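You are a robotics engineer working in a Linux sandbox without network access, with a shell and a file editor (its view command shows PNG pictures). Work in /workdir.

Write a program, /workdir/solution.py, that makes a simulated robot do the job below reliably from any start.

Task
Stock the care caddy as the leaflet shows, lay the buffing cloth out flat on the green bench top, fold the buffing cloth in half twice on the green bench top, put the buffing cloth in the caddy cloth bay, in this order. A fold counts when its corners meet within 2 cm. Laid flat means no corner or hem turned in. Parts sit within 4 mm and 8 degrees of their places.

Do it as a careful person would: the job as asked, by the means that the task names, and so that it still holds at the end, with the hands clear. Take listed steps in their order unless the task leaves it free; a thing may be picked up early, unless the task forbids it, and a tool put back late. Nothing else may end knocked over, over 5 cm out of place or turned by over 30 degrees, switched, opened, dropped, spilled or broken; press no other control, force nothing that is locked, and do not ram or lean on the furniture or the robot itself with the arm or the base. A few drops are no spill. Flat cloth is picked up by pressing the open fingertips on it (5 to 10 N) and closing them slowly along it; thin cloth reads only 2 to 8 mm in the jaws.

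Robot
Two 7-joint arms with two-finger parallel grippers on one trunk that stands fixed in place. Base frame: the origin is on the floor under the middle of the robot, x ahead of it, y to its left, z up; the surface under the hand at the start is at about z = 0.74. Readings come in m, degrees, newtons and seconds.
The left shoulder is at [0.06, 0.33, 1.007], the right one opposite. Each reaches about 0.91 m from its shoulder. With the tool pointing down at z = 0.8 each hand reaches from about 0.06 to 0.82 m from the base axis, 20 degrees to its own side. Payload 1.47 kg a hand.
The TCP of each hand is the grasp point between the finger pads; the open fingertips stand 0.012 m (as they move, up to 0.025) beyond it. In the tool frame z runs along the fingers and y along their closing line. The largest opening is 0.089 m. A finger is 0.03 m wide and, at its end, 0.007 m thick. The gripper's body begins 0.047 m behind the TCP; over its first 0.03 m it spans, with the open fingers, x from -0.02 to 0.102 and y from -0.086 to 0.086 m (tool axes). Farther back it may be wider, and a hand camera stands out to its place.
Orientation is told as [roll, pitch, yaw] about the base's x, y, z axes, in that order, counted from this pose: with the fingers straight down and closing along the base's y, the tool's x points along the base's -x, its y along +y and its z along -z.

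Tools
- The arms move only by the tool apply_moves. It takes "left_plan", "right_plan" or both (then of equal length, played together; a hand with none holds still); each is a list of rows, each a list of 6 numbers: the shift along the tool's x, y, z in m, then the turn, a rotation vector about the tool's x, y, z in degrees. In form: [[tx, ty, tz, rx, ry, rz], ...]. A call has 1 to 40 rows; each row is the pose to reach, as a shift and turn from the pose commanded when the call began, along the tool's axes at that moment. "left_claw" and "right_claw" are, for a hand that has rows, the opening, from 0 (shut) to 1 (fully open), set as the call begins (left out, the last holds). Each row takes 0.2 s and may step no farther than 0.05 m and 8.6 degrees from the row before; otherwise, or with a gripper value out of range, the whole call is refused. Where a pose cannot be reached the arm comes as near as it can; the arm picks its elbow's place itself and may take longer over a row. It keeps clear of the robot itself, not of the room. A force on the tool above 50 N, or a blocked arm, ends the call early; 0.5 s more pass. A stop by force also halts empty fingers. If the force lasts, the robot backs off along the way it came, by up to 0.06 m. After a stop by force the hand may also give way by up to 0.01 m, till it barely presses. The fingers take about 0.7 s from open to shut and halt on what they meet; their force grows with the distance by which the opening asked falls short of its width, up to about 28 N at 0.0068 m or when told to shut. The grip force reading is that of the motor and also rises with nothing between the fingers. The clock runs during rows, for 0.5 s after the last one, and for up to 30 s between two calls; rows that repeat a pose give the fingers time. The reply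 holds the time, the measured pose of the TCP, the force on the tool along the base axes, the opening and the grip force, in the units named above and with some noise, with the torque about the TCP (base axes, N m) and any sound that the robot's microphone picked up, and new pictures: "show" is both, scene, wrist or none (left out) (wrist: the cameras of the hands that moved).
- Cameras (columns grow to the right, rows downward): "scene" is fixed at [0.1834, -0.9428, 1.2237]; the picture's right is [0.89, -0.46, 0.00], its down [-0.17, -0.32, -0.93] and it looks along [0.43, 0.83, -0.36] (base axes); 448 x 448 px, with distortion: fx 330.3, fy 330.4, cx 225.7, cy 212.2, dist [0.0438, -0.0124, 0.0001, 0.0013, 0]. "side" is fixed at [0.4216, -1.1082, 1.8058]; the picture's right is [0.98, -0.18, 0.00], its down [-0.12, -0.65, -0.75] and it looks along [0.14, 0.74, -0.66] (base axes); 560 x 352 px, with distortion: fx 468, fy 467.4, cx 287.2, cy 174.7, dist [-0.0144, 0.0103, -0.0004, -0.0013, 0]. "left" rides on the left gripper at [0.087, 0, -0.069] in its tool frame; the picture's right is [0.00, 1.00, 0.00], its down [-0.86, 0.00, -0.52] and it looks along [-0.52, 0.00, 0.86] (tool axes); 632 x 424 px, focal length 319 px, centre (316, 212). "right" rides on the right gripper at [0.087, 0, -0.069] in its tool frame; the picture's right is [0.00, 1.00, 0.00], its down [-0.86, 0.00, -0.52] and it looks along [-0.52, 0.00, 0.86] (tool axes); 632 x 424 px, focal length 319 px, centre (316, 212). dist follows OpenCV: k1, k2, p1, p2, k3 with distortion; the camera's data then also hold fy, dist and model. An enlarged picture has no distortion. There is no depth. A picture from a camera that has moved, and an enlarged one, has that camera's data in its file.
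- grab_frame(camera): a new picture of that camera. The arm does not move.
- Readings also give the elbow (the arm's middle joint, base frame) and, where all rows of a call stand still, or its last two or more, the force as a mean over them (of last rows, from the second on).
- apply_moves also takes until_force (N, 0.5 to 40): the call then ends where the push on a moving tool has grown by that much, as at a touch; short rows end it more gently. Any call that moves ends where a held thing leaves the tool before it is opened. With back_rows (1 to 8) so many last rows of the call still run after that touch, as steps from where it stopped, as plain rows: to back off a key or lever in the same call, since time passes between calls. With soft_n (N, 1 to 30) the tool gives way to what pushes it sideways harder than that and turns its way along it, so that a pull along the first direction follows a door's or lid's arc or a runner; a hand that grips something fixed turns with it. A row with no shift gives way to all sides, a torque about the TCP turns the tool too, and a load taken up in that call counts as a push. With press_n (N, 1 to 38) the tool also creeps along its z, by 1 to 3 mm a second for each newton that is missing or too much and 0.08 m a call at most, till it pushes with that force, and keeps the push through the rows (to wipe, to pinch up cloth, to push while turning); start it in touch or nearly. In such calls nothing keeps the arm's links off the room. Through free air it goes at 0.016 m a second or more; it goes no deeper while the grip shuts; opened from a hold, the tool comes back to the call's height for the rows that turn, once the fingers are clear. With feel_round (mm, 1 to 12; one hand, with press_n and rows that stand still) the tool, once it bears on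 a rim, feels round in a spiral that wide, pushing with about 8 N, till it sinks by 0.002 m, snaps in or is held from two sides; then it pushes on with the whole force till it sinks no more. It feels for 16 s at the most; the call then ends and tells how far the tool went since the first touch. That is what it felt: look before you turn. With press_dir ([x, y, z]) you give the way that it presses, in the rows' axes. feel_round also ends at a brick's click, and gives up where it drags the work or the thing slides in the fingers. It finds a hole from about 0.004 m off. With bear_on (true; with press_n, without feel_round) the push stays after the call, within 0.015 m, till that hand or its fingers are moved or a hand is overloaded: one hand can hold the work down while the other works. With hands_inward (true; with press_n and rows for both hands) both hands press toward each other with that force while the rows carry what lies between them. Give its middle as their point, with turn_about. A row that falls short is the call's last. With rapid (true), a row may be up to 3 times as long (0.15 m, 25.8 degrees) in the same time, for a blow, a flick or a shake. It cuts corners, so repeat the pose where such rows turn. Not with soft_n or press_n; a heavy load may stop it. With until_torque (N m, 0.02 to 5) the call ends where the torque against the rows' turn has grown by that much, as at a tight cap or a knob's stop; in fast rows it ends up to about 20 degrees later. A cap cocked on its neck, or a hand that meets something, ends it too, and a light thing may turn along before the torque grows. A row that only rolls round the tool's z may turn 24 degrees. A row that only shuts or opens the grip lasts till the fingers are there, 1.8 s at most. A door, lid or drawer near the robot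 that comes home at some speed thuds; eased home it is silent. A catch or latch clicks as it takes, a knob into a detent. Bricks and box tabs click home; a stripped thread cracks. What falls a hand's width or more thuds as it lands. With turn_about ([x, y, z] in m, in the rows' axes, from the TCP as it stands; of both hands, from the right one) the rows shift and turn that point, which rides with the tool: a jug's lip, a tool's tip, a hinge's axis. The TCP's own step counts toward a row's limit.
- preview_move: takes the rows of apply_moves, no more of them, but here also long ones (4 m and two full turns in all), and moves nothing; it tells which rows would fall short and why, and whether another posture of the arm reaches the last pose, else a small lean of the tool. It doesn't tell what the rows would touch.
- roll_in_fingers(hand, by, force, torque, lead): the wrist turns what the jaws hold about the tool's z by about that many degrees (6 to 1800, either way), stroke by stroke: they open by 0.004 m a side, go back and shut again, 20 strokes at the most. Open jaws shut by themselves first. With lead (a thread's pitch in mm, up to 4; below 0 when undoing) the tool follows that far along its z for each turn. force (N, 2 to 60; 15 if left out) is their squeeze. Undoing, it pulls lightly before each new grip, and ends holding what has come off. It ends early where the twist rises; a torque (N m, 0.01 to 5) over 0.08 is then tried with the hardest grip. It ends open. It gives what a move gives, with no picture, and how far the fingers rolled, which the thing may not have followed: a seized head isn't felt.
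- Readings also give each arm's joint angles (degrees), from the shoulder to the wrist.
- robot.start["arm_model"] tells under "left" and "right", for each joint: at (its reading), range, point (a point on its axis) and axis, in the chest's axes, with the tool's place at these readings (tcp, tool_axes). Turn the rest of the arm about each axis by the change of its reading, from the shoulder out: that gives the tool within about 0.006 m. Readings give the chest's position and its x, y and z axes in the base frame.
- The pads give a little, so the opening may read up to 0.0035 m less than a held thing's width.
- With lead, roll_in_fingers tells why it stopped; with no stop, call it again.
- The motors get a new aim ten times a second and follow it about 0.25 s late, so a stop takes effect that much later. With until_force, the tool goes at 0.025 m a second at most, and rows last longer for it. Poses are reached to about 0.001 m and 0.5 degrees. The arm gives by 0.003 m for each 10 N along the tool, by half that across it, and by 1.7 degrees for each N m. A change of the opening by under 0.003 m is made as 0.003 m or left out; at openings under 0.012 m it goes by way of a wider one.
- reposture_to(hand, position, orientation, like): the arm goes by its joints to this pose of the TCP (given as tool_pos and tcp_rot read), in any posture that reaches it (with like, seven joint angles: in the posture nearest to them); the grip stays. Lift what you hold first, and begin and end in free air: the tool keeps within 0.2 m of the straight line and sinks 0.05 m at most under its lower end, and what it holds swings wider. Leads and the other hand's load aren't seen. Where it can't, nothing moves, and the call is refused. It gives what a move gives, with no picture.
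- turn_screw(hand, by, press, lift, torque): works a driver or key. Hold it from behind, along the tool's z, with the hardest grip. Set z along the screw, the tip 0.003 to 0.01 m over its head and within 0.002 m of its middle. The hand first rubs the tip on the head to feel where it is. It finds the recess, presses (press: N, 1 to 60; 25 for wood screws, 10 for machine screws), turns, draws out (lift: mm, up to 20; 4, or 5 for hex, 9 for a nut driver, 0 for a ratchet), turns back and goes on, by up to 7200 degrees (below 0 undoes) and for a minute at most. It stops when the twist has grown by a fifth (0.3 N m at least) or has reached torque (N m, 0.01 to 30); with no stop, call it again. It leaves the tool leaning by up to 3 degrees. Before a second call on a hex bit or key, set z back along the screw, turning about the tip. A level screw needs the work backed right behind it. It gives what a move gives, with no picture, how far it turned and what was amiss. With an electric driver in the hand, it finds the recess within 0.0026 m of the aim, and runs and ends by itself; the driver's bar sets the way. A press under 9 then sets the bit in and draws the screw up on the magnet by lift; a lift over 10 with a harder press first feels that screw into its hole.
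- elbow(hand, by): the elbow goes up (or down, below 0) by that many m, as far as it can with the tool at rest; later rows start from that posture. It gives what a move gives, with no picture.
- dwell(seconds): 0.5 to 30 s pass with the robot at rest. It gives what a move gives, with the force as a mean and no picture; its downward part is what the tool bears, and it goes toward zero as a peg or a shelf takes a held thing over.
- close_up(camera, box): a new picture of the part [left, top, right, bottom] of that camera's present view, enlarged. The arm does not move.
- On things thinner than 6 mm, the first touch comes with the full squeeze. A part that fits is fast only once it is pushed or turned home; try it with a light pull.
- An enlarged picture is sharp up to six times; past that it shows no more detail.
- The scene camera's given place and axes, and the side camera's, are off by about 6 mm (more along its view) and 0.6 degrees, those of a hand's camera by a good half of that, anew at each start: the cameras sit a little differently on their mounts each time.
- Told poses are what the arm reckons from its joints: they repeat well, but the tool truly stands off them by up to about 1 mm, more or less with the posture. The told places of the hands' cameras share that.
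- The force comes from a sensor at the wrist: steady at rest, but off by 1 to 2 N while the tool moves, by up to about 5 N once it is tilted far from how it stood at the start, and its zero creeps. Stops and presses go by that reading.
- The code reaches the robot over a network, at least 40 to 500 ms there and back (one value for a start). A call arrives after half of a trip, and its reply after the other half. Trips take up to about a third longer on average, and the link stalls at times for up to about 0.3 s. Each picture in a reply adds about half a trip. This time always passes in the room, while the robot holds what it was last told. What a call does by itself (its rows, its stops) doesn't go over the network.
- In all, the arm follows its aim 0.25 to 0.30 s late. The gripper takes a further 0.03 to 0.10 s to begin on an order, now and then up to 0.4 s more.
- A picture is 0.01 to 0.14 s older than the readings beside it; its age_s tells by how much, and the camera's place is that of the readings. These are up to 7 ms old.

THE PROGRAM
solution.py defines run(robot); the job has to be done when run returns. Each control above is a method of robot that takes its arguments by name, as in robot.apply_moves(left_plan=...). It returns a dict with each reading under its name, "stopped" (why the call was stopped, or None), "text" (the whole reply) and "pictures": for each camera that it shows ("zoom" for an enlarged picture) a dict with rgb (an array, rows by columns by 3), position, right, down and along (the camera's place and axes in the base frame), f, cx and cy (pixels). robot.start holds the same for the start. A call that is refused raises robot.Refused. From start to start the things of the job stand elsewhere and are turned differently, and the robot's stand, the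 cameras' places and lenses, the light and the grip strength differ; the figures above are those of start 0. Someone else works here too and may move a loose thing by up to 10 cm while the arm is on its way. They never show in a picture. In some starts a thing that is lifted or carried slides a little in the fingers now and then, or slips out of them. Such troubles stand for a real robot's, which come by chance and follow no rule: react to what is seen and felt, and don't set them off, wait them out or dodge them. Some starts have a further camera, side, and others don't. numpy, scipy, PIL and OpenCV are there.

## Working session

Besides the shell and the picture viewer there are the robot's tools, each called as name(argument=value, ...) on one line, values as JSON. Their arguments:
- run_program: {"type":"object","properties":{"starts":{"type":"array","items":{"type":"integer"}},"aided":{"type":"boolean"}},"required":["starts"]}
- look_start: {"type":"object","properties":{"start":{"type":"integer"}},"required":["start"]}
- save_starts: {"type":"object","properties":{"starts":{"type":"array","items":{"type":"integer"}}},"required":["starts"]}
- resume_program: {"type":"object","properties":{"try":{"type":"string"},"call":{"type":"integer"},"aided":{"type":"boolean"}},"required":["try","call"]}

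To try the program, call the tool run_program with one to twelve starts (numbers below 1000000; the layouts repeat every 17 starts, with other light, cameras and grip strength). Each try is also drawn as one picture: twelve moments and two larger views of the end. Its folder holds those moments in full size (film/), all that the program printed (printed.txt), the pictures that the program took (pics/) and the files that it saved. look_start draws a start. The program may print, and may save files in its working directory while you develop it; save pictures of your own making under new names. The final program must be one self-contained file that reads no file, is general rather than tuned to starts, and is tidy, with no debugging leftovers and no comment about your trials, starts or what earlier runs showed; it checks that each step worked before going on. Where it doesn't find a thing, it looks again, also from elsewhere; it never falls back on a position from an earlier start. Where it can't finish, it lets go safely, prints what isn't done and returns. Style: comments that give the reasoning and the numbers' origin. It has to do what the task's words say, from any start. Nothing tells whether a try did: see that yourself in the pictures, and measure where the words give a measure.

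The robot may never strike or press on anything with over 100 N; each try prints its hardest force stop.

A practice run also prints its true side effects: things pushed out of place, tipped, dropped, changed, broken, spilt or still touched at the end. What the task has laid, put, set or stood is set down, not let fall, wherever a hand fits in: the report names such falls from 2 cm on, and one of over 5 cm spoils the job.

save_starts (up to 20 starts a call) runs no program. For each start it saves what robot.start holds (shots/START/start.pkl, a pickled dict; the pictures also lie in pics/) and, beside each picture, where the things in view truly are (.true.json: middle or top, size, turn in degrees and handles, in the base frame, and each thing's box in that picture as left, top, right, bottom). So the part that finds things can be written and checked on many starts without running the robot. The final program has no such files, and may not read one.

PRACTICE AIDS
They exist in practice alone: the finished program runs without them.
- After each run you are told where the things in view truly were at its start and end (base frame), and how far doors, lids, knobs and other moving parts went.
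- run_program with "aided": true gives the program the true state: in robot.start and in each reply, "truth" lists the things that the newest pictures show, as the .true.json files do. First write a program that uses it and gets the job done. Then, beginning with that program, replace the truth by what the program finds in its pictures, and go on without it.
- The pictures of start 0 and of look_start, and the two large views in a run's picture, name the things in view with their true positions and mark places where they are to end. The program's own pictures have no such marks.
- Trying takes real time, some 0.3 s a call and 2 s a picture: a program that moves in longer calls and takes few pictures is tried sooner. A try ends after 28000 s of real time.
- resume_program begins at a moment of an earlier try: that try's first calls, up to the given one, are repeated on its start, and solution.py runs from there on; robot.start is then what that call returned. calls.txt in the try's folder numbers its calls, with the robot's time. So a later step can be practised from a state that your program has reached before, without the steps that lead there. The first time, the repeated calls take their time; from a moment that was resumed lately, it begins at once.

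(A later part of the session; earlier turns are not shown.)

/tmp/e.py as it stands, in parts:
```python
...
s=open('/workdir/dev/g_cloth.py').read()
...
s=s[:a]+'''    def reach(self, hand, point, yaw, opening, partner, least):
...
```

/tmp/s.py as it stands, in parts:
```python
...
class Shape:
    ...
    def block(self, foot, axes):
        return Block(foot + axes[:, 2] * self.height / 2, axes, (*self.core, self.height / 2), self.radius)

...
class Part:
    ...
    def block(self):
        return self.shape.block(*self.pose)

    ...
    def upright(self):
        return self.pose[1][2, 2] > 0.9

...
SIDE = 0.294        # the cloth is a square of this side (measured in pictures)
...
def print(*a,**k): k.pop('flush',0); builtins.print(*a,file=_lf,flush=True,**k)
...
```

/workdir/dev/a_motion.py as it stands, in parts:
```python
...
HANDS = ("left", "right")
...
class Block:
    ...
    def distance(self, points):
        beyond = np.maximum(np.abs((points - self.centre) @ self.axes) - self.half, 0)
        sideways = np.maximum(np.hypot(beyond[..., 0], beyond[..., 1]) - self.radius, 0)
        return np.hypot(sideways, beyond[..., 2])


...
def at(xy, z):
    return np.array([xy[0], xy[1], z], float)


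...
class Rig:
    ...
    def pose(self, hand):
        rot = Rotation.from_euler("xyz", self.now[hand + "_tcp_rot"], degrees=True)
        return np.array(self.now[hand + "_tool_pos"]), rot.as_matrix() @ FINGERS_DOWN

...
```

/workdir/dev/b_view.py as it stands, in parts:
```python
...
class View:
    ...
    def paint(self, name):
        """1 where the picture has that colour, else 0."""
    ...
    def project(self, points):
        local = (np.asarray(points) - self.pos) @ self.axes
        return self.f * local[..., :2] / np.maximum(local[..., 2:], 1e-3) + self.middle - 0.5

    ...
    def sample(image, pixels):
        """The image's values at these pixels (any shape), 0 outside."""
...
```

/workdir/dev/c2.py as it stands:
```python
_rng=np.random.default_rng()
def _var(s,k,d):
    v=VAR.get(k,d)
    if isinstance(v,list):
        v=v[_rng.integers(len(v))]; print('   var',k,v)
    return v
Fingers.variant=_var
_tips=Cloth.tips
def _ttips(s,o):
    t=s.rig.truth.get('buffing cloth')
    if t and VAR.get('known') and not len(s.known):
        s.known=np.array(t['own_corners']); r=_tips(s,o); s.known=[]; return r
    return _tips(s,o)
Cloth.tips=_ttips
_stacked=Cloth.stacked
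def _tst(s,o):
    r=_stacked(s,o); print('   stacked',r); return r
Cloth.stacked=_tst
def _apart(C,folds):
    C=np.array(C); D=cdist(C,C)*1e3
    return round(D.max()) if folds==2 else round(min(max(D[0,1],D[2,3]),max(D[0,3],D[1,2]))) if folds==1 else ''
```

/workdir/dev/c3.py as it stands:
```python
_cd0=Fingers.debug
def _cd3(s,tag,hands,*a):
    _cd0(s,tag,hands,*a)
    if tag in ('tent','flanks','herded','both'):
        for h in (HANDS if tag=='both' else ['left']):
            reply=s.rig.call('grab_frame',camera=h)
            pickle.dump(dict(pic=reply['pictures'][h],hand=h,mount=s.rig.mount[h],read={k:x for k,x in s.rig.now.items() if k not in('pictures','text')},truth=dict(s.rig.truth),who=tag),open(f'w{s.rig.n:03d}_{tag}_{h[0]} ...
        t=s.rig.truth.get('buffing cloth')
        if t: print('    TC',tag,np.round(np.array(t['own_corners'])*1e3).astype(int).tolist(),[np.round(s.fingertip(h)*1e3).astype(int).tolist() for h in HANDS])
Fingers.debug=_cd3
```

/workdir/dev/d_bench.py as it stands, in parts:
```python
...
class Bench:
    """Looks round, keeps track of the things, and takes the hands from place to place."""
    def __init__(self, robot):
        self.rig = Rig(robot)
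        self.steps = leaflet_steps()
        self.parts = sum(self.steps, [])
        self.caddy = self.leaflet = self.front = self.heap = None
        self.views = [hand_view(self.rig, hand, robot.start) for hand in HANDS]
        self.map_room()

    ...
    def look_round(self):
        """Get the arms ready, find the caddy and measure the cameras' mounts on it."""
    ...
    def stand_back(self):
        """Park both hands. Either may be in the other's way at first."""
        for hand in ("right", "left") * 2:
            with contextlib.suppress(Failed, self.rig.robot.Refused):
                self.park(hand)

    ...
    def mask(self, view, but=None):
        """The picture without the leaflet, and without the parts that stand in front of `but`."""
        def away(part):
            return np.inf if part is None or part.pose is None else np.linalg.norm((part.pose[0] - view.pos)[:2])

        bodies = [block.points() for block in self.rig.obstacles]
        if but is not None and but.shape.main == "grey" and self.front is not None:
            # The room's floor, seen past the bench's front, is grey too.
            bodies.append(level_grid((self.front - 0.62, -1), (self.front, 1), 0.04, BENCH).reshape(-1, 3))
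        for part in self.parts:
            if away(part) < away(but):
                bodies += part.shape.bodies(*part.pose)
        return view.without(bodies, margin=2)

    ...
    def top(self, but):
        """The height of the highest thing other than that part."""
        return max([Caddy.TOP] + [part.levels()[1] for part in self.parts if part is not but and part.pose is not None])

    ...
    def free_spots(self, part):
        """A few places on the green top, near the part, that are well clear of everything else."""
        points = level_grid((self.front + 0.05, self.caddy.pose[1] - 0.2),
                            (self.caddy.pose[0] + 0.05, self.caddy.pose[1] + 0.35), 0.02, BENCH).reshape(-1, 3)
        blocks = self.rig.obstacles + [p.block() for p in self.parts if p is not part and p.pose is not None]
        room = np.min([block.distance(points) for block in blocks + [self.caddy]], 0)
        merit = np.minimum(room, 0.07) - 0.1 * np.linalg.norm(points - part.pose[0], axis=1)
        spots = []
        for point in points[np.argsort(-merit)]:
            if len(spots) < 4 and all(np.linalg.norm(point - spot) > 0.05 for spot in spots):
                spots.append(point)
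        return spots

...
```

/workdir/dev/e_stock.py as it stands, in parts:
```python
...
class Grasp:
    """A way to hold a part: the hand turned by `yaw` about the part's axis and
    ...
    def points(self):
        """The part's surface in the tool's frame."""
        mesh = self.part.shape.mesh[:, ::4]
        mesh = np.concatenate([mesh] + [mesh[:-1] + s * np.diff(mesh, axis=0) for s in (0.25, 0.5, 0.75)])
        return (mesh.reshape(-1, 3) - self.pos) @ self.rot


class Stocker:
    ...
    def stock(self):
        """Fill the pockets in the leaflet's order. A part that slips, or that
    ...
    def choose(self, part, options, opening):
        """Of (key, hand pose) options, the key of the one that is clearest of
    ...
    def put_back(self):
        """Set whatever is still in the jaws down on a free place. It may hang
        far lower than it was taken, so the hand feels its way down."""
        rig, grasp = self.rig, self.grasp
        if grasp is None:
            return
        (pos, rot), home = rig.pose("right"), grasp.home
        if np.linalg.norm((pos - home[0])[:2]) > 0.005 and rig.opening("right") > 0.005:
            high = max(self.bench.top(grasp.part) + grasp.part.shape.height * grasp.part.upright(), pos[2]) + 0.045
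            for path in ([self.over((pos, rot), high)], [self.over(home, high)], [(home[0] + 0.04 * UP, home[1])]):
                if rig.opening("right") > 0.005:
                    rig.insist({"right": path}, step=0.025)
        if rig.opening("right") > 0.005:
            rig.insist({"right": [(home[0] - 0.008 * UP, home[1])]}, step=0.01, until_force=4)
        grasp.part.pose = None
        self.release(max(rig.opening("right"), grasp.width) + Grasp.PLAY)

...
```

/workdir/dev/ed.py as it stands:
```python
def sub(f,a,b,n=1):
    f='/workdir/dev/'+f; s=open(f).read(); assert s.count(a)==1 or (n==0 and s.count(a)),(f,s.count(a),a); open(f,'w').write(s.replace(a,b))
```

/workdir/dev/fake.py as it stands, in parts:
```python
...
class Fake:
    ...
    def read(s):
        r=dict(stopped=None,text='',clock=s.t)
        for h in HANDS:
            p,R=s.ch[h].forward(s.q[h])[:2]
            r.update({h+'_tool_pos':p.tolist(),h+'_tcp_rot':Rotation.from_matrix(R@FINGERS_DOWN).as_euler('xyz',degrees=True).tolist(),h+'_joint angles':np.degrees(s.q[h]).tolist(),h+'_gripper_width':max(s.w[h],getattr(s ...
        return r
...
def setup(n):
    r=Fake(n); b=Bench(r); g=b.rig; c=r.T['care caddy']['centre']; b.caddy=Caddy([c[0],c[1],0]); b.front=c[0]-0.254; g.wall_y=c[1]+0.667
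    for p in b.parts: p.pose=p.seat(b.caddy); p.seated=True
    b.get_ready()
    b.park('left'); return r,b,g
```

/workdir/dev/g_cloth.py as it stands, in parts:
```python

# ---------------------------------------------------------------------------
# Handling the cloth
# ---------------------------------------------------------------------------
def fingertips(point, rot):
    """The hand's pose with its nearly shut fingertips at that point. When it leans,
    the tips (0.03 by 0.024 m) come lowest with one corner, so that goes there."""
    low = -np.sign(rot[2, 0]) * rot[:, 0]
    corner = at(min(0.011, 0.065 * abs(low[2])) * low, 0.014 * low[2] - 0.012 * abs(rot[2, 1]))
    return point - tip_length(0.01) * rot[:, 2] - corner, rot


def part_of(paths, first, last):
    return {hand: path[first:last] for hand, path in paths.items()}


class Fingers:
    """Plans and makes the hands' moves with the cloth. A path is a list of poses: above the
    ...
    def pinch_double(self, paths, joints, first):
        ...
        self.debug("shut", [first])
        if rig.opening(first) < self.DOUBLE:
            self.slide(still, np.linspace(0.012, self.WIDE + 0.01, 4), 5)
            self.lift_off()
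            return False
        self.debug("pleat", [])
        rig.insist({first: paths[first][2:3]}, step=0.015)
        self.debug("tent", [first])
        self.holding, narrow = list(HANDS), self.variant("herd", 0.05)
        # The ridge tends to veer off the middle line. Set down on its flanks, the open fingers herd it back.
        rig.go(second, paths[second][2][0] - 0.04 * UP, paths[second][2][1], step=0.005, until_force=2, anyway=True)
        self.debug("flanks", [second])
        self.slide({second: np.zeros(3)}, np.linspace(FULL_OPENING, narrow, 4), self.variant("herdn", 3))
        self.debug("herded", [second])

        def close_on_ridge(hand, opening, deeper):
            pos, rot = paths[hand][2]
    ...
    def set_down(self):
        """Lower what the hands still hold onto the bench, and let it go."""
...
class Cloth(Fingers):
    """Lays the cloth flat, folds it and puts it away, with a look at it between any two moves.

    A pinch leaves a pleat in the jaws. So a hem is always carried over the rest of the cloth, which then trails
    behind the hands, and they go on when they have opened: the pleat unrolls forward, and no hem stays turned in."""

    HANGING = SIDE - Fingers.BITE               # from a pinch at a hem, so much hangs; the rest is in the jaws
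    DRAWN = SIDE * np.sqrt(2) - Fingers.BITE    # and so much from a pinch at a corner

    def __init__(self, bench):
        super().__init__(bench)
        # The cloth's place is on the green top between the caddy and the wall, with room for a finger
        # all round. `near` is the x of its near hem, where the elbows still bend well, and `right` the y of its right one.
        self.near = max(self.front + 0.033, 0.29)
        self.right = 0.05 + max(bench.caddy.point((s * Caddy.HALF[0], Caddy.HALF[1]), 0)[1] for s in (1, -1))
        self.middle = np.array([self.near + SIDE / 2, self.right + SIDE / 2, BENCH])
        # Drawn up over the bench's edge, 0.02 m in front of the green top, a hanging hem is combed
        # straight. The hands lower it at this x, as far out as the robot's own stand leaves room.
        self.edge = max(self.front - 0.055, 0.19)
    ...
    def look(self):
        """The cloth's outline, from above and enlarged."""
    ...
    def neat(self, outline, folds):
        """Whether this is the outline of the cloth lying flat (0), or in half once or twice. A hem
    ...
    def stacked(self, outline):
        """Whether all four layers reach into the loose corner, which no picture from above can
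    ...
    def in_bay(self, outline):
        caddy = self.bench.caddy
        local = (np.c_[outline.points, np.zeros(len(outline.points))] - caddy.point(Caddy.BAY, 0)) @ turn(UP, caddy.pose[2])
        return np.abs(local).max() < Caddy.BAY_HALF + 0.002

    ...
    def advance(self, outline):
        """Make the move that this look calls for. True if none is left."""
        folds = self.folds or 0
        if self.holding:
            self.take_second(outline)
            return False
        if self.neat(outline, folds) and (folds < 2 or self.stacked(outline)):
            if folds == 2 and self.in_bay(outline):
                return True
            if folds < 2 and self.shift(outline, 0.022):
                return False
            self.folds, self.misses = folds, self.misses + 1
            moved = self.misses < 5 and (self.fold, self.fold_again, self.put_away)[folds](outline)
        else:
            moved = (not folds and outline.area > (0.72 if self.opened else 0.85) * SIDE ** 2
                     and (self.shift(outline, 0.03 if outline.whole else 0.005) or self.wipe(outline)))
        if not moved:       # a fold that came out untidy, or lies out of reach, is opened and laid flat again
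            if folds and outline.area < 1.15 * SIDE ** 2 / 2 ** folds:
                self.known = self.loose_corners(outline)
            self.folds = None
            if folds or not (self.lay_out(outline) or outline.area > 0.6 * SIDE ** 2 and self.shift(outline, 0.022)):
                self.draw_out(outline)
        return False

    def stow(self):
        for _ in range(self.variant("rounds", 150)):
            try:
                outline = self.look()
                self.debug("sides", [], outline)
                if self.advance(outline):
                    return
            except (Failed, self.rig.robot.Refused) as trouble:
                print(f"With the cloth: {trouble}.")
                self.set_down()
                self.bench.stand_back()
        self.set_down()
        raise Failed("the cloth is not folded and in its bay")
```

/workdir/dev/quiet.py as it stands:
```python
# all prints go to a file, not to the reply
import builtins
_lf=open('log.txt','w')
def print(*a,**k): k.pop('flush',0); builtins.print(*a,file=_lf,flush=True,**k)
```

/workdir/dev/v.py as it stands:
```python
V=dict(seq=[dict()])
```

```bash
cd /workdir/dev && python3 - <<'E'
exec(open('/workdir/dev/ed.py').read())
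sub('d_bench.py','''but.shape.main == "grey" and self.front is not None:
            # The room's floor, seen past the bench's front, is grey too.''','''but.shape.main in ("grey", "white") and self.front is not None:
            # Past the bench's front, the room's floor is grey too, and the robot's own stand is white.''')
sub('d_bench.py','self.caddy = self.leaflet = self.front = self.heap = None','self.caddy = self.leaflet = self.front = None')
sub('d_bench.py','''        room = np.min([block.distance(points) for block in blocks + [self.caddy]], 0)
''','''        cloth = points[sum(view.sample(view.paint("orange"), view.project(points)) for view in self.views) > 0.5]
        room = np.min([block.distance(points) for block in blocks + [self.caddy]]
                      + [points[:, 0] - self.front, cdist(points, cloth).min(1, initial=1) - 0.01], 0)
''')
sub('e_stock.py','''            high = max(self.bench.top(grasp.part) + grasp.part.shape.height * grasp.part.upright(), pos[2]) + 0.045
''','''            if home[0][0] < self.bench.front + 0.045:       # from there it could topple off the bench
                places = [(at(spot, home[0][2]), home[1]) for spot in self.bench.free_spots(grasp.part)]
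                home = self.choose(grasp.part, zip(places, places), grasp.width + Grasp.PLAY) or home
            high = max(self.bench.top(grasp.part) + grasp.part.shape.height * grasp.part.upright(), pos[2]) + 0.045
''')
sub('g_cloth.py','''        if self.neat(outline, folds) and (folds < 2 or self.stacked(outline)):
            if folds == 2 and self.in_bay(outline):
                return True
''','''        tidy = self.neat(outline, folds) and (folds < 2 or self.stacked(outline))
        if tidy or folds == 2 and self.time_left() < self.ROUND and outline.area < SIDE ** 2 / 3:
            if folds == 2 and self.in_bay(outline):
                if not tidy:
                    print("Not done: the cloth is folded and in its bay, but its corners may be over 2 cm apart.")
                return True
''')
sub('g_cloth.py','''    def stow(self):
        for _ in range(self.variant("rounds", 150)):
            try:
                outline = self.look()
                self.debug("sides", [], outline)
                if self.advance(outline):
                    return
            except (Failed, self.rig.robot.Refused) as trouble:
                print(f"With the cloth: {trouble}.")
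                self.set_down()
                self.bench.stand_back()
        self.set_down()
''','''    def time_left(self):
        return self.PATIENCE - self.rig.now["clock"]

    def stow(self):
        troubles = 0        # in a row
        while troubles < 8 and self.time_left() > (0 if self.folds is None else -self.ROUND / 3):
            try:
                outline = self.look()
                self.debug("sides", [], outline)
                if self.advance(outline):
                    return
                troubles = 0
            except (Failed, self.rig.robot.Refused, ValueError, cv2.error) as trouble:      # the last two: an outline that fits nothing
                print(f"With the cloth: {trouble}.")
                troubles += 1
                with contextlib.suppress(Failed, self.rig.robot.Refused):
                    self.set_down()
                self.bench.stand_back()
        self.set_down()
''')
sub('g_cloth.py','''    # and so much from a pinch at a corner
''','''    # and so much from a pinch at a corner
    ROUND = 900         # s: opening an untidy fold, laying the cloth flat and folding it again may take so long
    PATIENCE = 5000     # s on the robot's clock; for the last round of it, an untidy second fold is put away too
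''')
sub('g_cloth.py','''        self.holding, narrow = list(HANDS), self.variant("herd", 0.05)''','''        self.holding, narrow = list(HANDS), self.variant("herd", 0.05)''')
open('h_run.py','w').write('''

# ---------------------------------------------------------------------------
# The job
# ---------------------------------------------------------------------------
def run(robot):
    bench, undone = Bench(robot), "stocking the caddy, and all that is to be done with the cloth"
    try:
        bench.look_round()
        Stocker(bench).stock()
        undone = "folding the cloth and putting it away"
        Cloth(bench).stow()
    except (Failed, robot.Refused) as trouble:
        print(f"Not done: {undone}; {trouble}.")
    bench.stand_back()
''')
E
sed -n 1,26p a_motion.py; sed -n 84,124p b_view.py; cd ..; ./mk.sh; cat > /tmp/t_fs.py <<'E'
exec(open('/workdir/dev/fake.py').read())
for n in (0,7,15):
    r,b,g=setup(n); p=b.parts[0]; print(n,b.caddy.pose,b.front,len(b.views),[ (s[:2]-b.caddy.pose[:2]).round(2).tolist() for s in b.free_spots(p)])
E
python3 /tmp/t_fs.py; (W=f A="[0]" VAR="dict()" timeout 280 python3 dev/t_plan.py 0 1 12 15 > /tmp/p1.txt 2>&1 &  W=f A="[12]" VAR="dict()" timeout 280 python3 dev/t_plan.py 10 11 7 5 > /tmp/p2.txt 2>&1; wait); cut -c1-250 /tmp/p1.txt /tmp/p2.txt
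```

```text
import contextlib
import itertools

import cv2
import numpy as np
from scipy import ndimage, optimize
from scipy.spatial.distance import cdist
from scipy.spatial.transform import Rotation

HANDS = ("left", "right")
OTHER = {"left": "right", "right": "left"}
UP = np.array([0.0, 0.0, 1.0])
BENCH = 0.74                                # height of the bench top, as given

# ---------------------------------------------------------------------------
# The hand, from the robot's description
# ---------------------------------------------------------------------------
FINGERS_DOWN = np.diag([-1.0, 1.0, -1.0])   # tool axes at roll = pitch = yaw = 0
FULL_OPENING = 0.089
CAMERA_AT = np.array([0.087, 0.0, -0.069])  # in the tool's frame


class Failed(Exception):
    """A step could not be done; the text says which."""



    def project(self, points):
        local = (np.asarray(points) - self.pos) @ self.axes
        return self.f * local[..., :2] / np.maximum(local[..., 2:], 1e-3) + self.middle - 0.5

    def onto(self, pixels, z):
        """Where the rays through these pixels meet the level z."""
        flat = (np.asarray(pixels, float) + 0.5 - self.middle) / self.f
        rays = np.concatenate([flat, np.ones(flat.shape[:-1] + (1,))], -1) @ self.axes.T
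        return self.pos + rays * (z - self.pos[2]) / rays[..., 2:]

    def inside(self, pixels, border=0):
        height, width = self.rgb.shape[:2]
        return ((pixels[..., 0] >= border) & (pixels[..., 0] <= width - 1 - border)
                & (pixels[..., 1] >= border) & (pixels[..., 1] <= height - 1 - border))

    @staticmethod
    def sample(image, pixels):
        """The image's values at these pixels (any shape), 0 outside."""
        flat = np.asarray(pixels, np.float32).reshape(-1, 2)
        padded = np.vstack([flat, np.zeros((1000 - len(flat) % 1000, 2), np.float32)]).reshape(-1, 1000, 2)
        values = cv2.remap(image, np.clip(padded, -9, 9000), None, cv2.INTER_LINEAR)
        return values.reshape((-1,) + image.shape[2:])[:len(flat)].reshape(
            pixels.shape[:-1] + image.shape[2:])


def hand_view(rig, hand, reply=None):
    """A new picture of that hand's camera (or the reply's), with the fingers blotted out."""
    reply = reply or rig.call("grab_frame", camera=hand)
    if "zoom" in reply["pictures"]:         # an enlarged picture is exposed on its own
        view = View(reply["pictures"]["zoom"], rig.mount[hand], spare_light=rig.light.get(hand))
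    else:
        view = View(reply["pictures"][hand], rig.mount[hand], rig.light.get(hand))
        rig.light[hand] = view.light
    pos, rot = rig.pose(hand)
    fingers = [pos + box_points(box, 0.02) @ rot.T for box in hand_boxes(rig.opening(hand))[:10]]
    # Until the camera's mount is measured, the fingers may stand 12 px off.
    view.free = view.without(fingers, margin=4 if rig.mount[hand].any() else 14)
    return view


2990 ../solution.py
0 [ 0.532 -0.202  0.   ] 0.278 2 [[-0.18, -0.12], [-0.18, -0.06], [-0.18, 0.0], [-0.18, 0.06]]
7 [ 0.532 -0.102  0.   ] 0.278 2 [[-0.16, -0.2], [-0.18, -0.12], [-0.18, -0.06], [-0.18, 0.0]]
15 [ 0.482 -0.152  0.   ] 0.22799999999999998 2 [[-0.16, -0.2], [-0.18, -0.12], [-0.18, -0.06], [-0.18, 0.0]]

start 0 0.278 0.014 [ 0.762 -0.12   0.247]
  fold1 view r [-0.04 -0.05]  fold [0]   l:yaw270 ln0 sw-41 r:yaw270 ln0 sw-0   l:yaw270 ln0 sw-39 r:yaw270 ln0 sw-1 -> True cpu1.0 sim31 rep2
  turn view r [-0.04 -0.05]  shift [-90] -> True cpu0.5 sim25 rep1
  fold2 view r [-0.04 -0.05]  again [0, 20]   r:yaw90 ln20 sw-2   l:yaw270 ln30 sw-30   l:yaw270 ln20 sw-42 r:yaw90 ln20 sw1 -> True cpu1.1 sim52 rep2
  felt view r [0.02 0.01] FELT -> True cpu0.4 sim24 rep0
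  bay view r [0.02 0.01]  away [0, -90]   r:yaw180 ln2 sw1   r:yaw180 ln0 sw3 -> True cpu0.6 sim32 rep0
  felt view r [0.03 0.  ] FELT -> True cpu0.3 sim19 rep1
start 1 0.378 0.014 [ 0.827 -0.004  0.382]
  fold1 view r [-0.06 -0.03]  fold [0]   l:yaw270 ln0 sw-33 r:yaw270 ln0 sw0   l:yaw270 ln0 sw-42 r:yaw270 ln0 sw-1 -> True cpu1.4 sim35 rep4
  turn view r [0.02 0.02]  shift [-90] -> True cpu0.5 sim23 rep0
  fold2 view r [0.02 0.01]  again [0, 20]   r:yaw90 ln20 sw-2   l:yaw270 ln30 sw-35   l:yaw270 ln20 sw-39 r:yaw90 ln20 sw1 -> True cpu1.4 sim53 rep3
  felt view r [ 0.03 -0.  ] FELT -> True cpu0.4 sim24 rep0
  bay view r [ 0.03 -0.  ]  away [0, -90]   r:yaw180 ln2 sw1   r:yaw180 ln0 sw3 -> True cpu1.0 sim32 rep0
  felt view r [0.03 0.  ] FELT -> True cpu0.4 sim19 rep1
start 12 0.278 0.214 [0.72  0.064 0.314]
  fold1 view r [ 0.02 -0.1 ]  fold [0]   l:yaw270 ln0 sw-35 r:yaw270 ln0 sw0   l:yaw270 ln0 sw-28 r:yaw270 ln0 sw-0 -> True cpu1.7 sim31 rep2
  turn view r [-0.04 -0.17]  shift [-90] -> True cpu2.6 sim30 rep2
  fold2 view r [-0.04 -0.05]  again [0, 20]   BOXED left
   BOXED left
   r:yaw90 ln20 sw-1   l:yaw270 ln30 sw-34   l:yaw270 ln20 sw-48 r:yaw90 ln20 sw0 -> True cpu1.8 sim68 rep7
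  felt view r [ 0.08 -0.03] FELT -> True cpu1.0 sim28 rep0
  bay view r [ 0.08 -0.03]  away [0, -90]   r:yaw180 ln2 sw-0   r:yaw180 ln0 sw1 -> True cpu1.2 sim37 rep1
  felt view r [ 0.03 -0.  ] FELT -> True cpu0.4 sim17 rep0
start 15 0.228 0.064 [0.654 0.028 0.105]
  fold1 view r [-0.04 -0.05]  fold [0]   l:yaw270 ln0 sw-44 r:yaw270 ln0 sw0   l:yaw270 ln0 sw-37 r:yaw270 ln0 sw-1 -> True cpu1.1 sim30 rep1
  turn view r [-0.04 -0.05]  shift [-90] -> True cpu0.5 sim23 rep0
  fold2 view r [-0.04 -0.05]  again [0, 20]   r:yaw90 ln20 sw-2   l:yaw270 ln30 sw-44   l:yaw270 ln20 sw-59 r:yaw90 ln20 sw1 -> True cpu1.3 sim52 rep2
  felt view r [0.02 0.02] FELT -> True cpu0.5 sim24 rep0
  bay view r [0.02 0.02]  away [0, -90]   r:yaw180 ln2 sw-3   r:yaw180 ln0 sw-0 -> True cpu0.7 sim32 rep0
  felt view r [0.03 0.  ] FELT -> True cpu0.4 sim17 rep0

start 10 0.428 0.014 [ 0.885 -0.14   0.232]
  fold1 view r [-0.06 -0.03]  fold [-12]   l:yaw282 ln0 sw-46 r:yaw282 ln0 sw-0   l:yaw270 ln0 sw-41 r:yaw270 ln0 sw1 -> True cpu1.1 sim32 rep2
  turn view r [0.02 0.01]  shift [-96] -> True cpu0.9 sim31 rep2
  fold2 view r [-0.06 -0.03]  again [-6, 20]   r:yaw96 ln20 sw-1   l:yaw276 ln30 sw-50   l:yaw270 ln20 sw-57 r:yaw90 ln20 sw1 -> True cpu1.7 sim59 rep4
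  felt view r [ 0.03 -0.  ] FELT -> True cpu0.5 sim24 rep0
  bay view r [ 0.03 -0.  ]  away [0, -78]   r:yaw192 ln2 sw-1   r:yaw180 ln0 sw3 -> True cpu1.1 sim32 rep0
  felt view r [0.03 0.  ] FELT -> True cpu0.5 sim19 rep1
start 11 0.378 0.114 [0.837 0.076 0.247]
  fold1 view r [-0.04 -0.05]  fold [-12]   l:yaw282 ln0 sw-45 r:yaw282 ln0 sw0   l:yaw270 ln0 sw-38 r:yaw270 ln0 sw1 -> True cpu1.2 sim31 rep2
  turn view r [-0.04 -0.05]  shift [-96] -> True cpu1.2 sim31 rep2
  fold2 view r [-0.04 -0.05]  again [-6, 20]   r:yaw96 ln20 sw-1   l:yaw276 ln30 sw-39   l:yaw270 ln20 sw-42 r:yaw90 ln20 sw1 -> True cpu1.6 sim57 rep3
  felt view r [0.02 0.01] FELT -> True cpu0.5 sim26 rep1
  bay view r [0.02 0.01]  away [0, -78]   r:yaw192 ln2 sw1   r:yaw180 ln0 sw4 -> True cpu1.2 sim32 rep0
  felt view r [0.03 0.  ] FELT -> True cpu0.4 sim19 rep1
start 7 0.278 0.114 [ 0.745 -0.06  -0.007]
  fold1 view r [-0.04 -0.05]  fold [-12]   l:yaw282 ln0 sw-45 r:yaw282 ln0 sw0   l:yaw270 ln0 sw-30 r:yaw270 ln0 sw-0 -> True cpu1.2 sim29 rep1
  turn view r [-0.04 -0.05]  shift [-96] -> True cpu0.5 sim23 rep0
  fold2 view r [-0.04 -0.05]  again [-6, 20]   r:yaw96 ln20 sw-2   l:yaw276 ln30 sw-28   l:yaw270 ln20 sw-34 r:yaw90 ln20 sw1 -> True cpu1.3 sim52 rep2
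  felt view r [0.02 0.01] FELT -> True cpu0.5 sim24 rep0
  bay view r [0.02 0.01]  away [0, -78]   r:yaw192 ln2 sw-1   r:yaw180 ln0 sw3 -> True cpu0.7 sim32 rep0
  felt view r [0.03 0.  ] FELT -> True cpu0.4 sim19 rep1
start 5 0.278 0.064 [ 0.737  0.028 -0.015]
  fold1 view r [-0.04 -0.05]  fold [-12]   l:yaw282 ln0 sw-38 r:yaw282 ln0 sw-0   l:yaw270 ln0 sw-26 r:yaw270 ln0 sw-1 -> True cpu1.1 sim31 rep2
  turn view r [-0.04 -0.05]  shift [-96] -> True cpu0.6 sim23 rep0
  fold2 view r [-0.04 -0.05]  again [-6, 20]   r:yaw96 ln20 sw-2   l:yaw276 ln30 sw-27   l:yaw270 ln20 sw-36 r:yaw90 ln20 sw1 -> True cpu1.3 sim52 rep2
  felt view r [0.02 0.01] FELT -> True cpu0.5 sim24 rep0
  bay view r [0.02 0.01]  away [0, -78]   r:yaw192 ln2 sw1   r:yaw180 ln0 sw4 -> True cpu0.8 sim32 rep0
  felt view r [0.03 0.  ] FELT -> True cpu0.4 sim19 rep1
```

```bash
cd /workdir && echo "VAR.update(loop=1,real=1750,herd=[0.05,0.05,0.036])" > dev/v.py; ./mk.sh quiet.py r1.py c1.py c2.py c3.py v.py
```

```text
3095 ../solution.py
```

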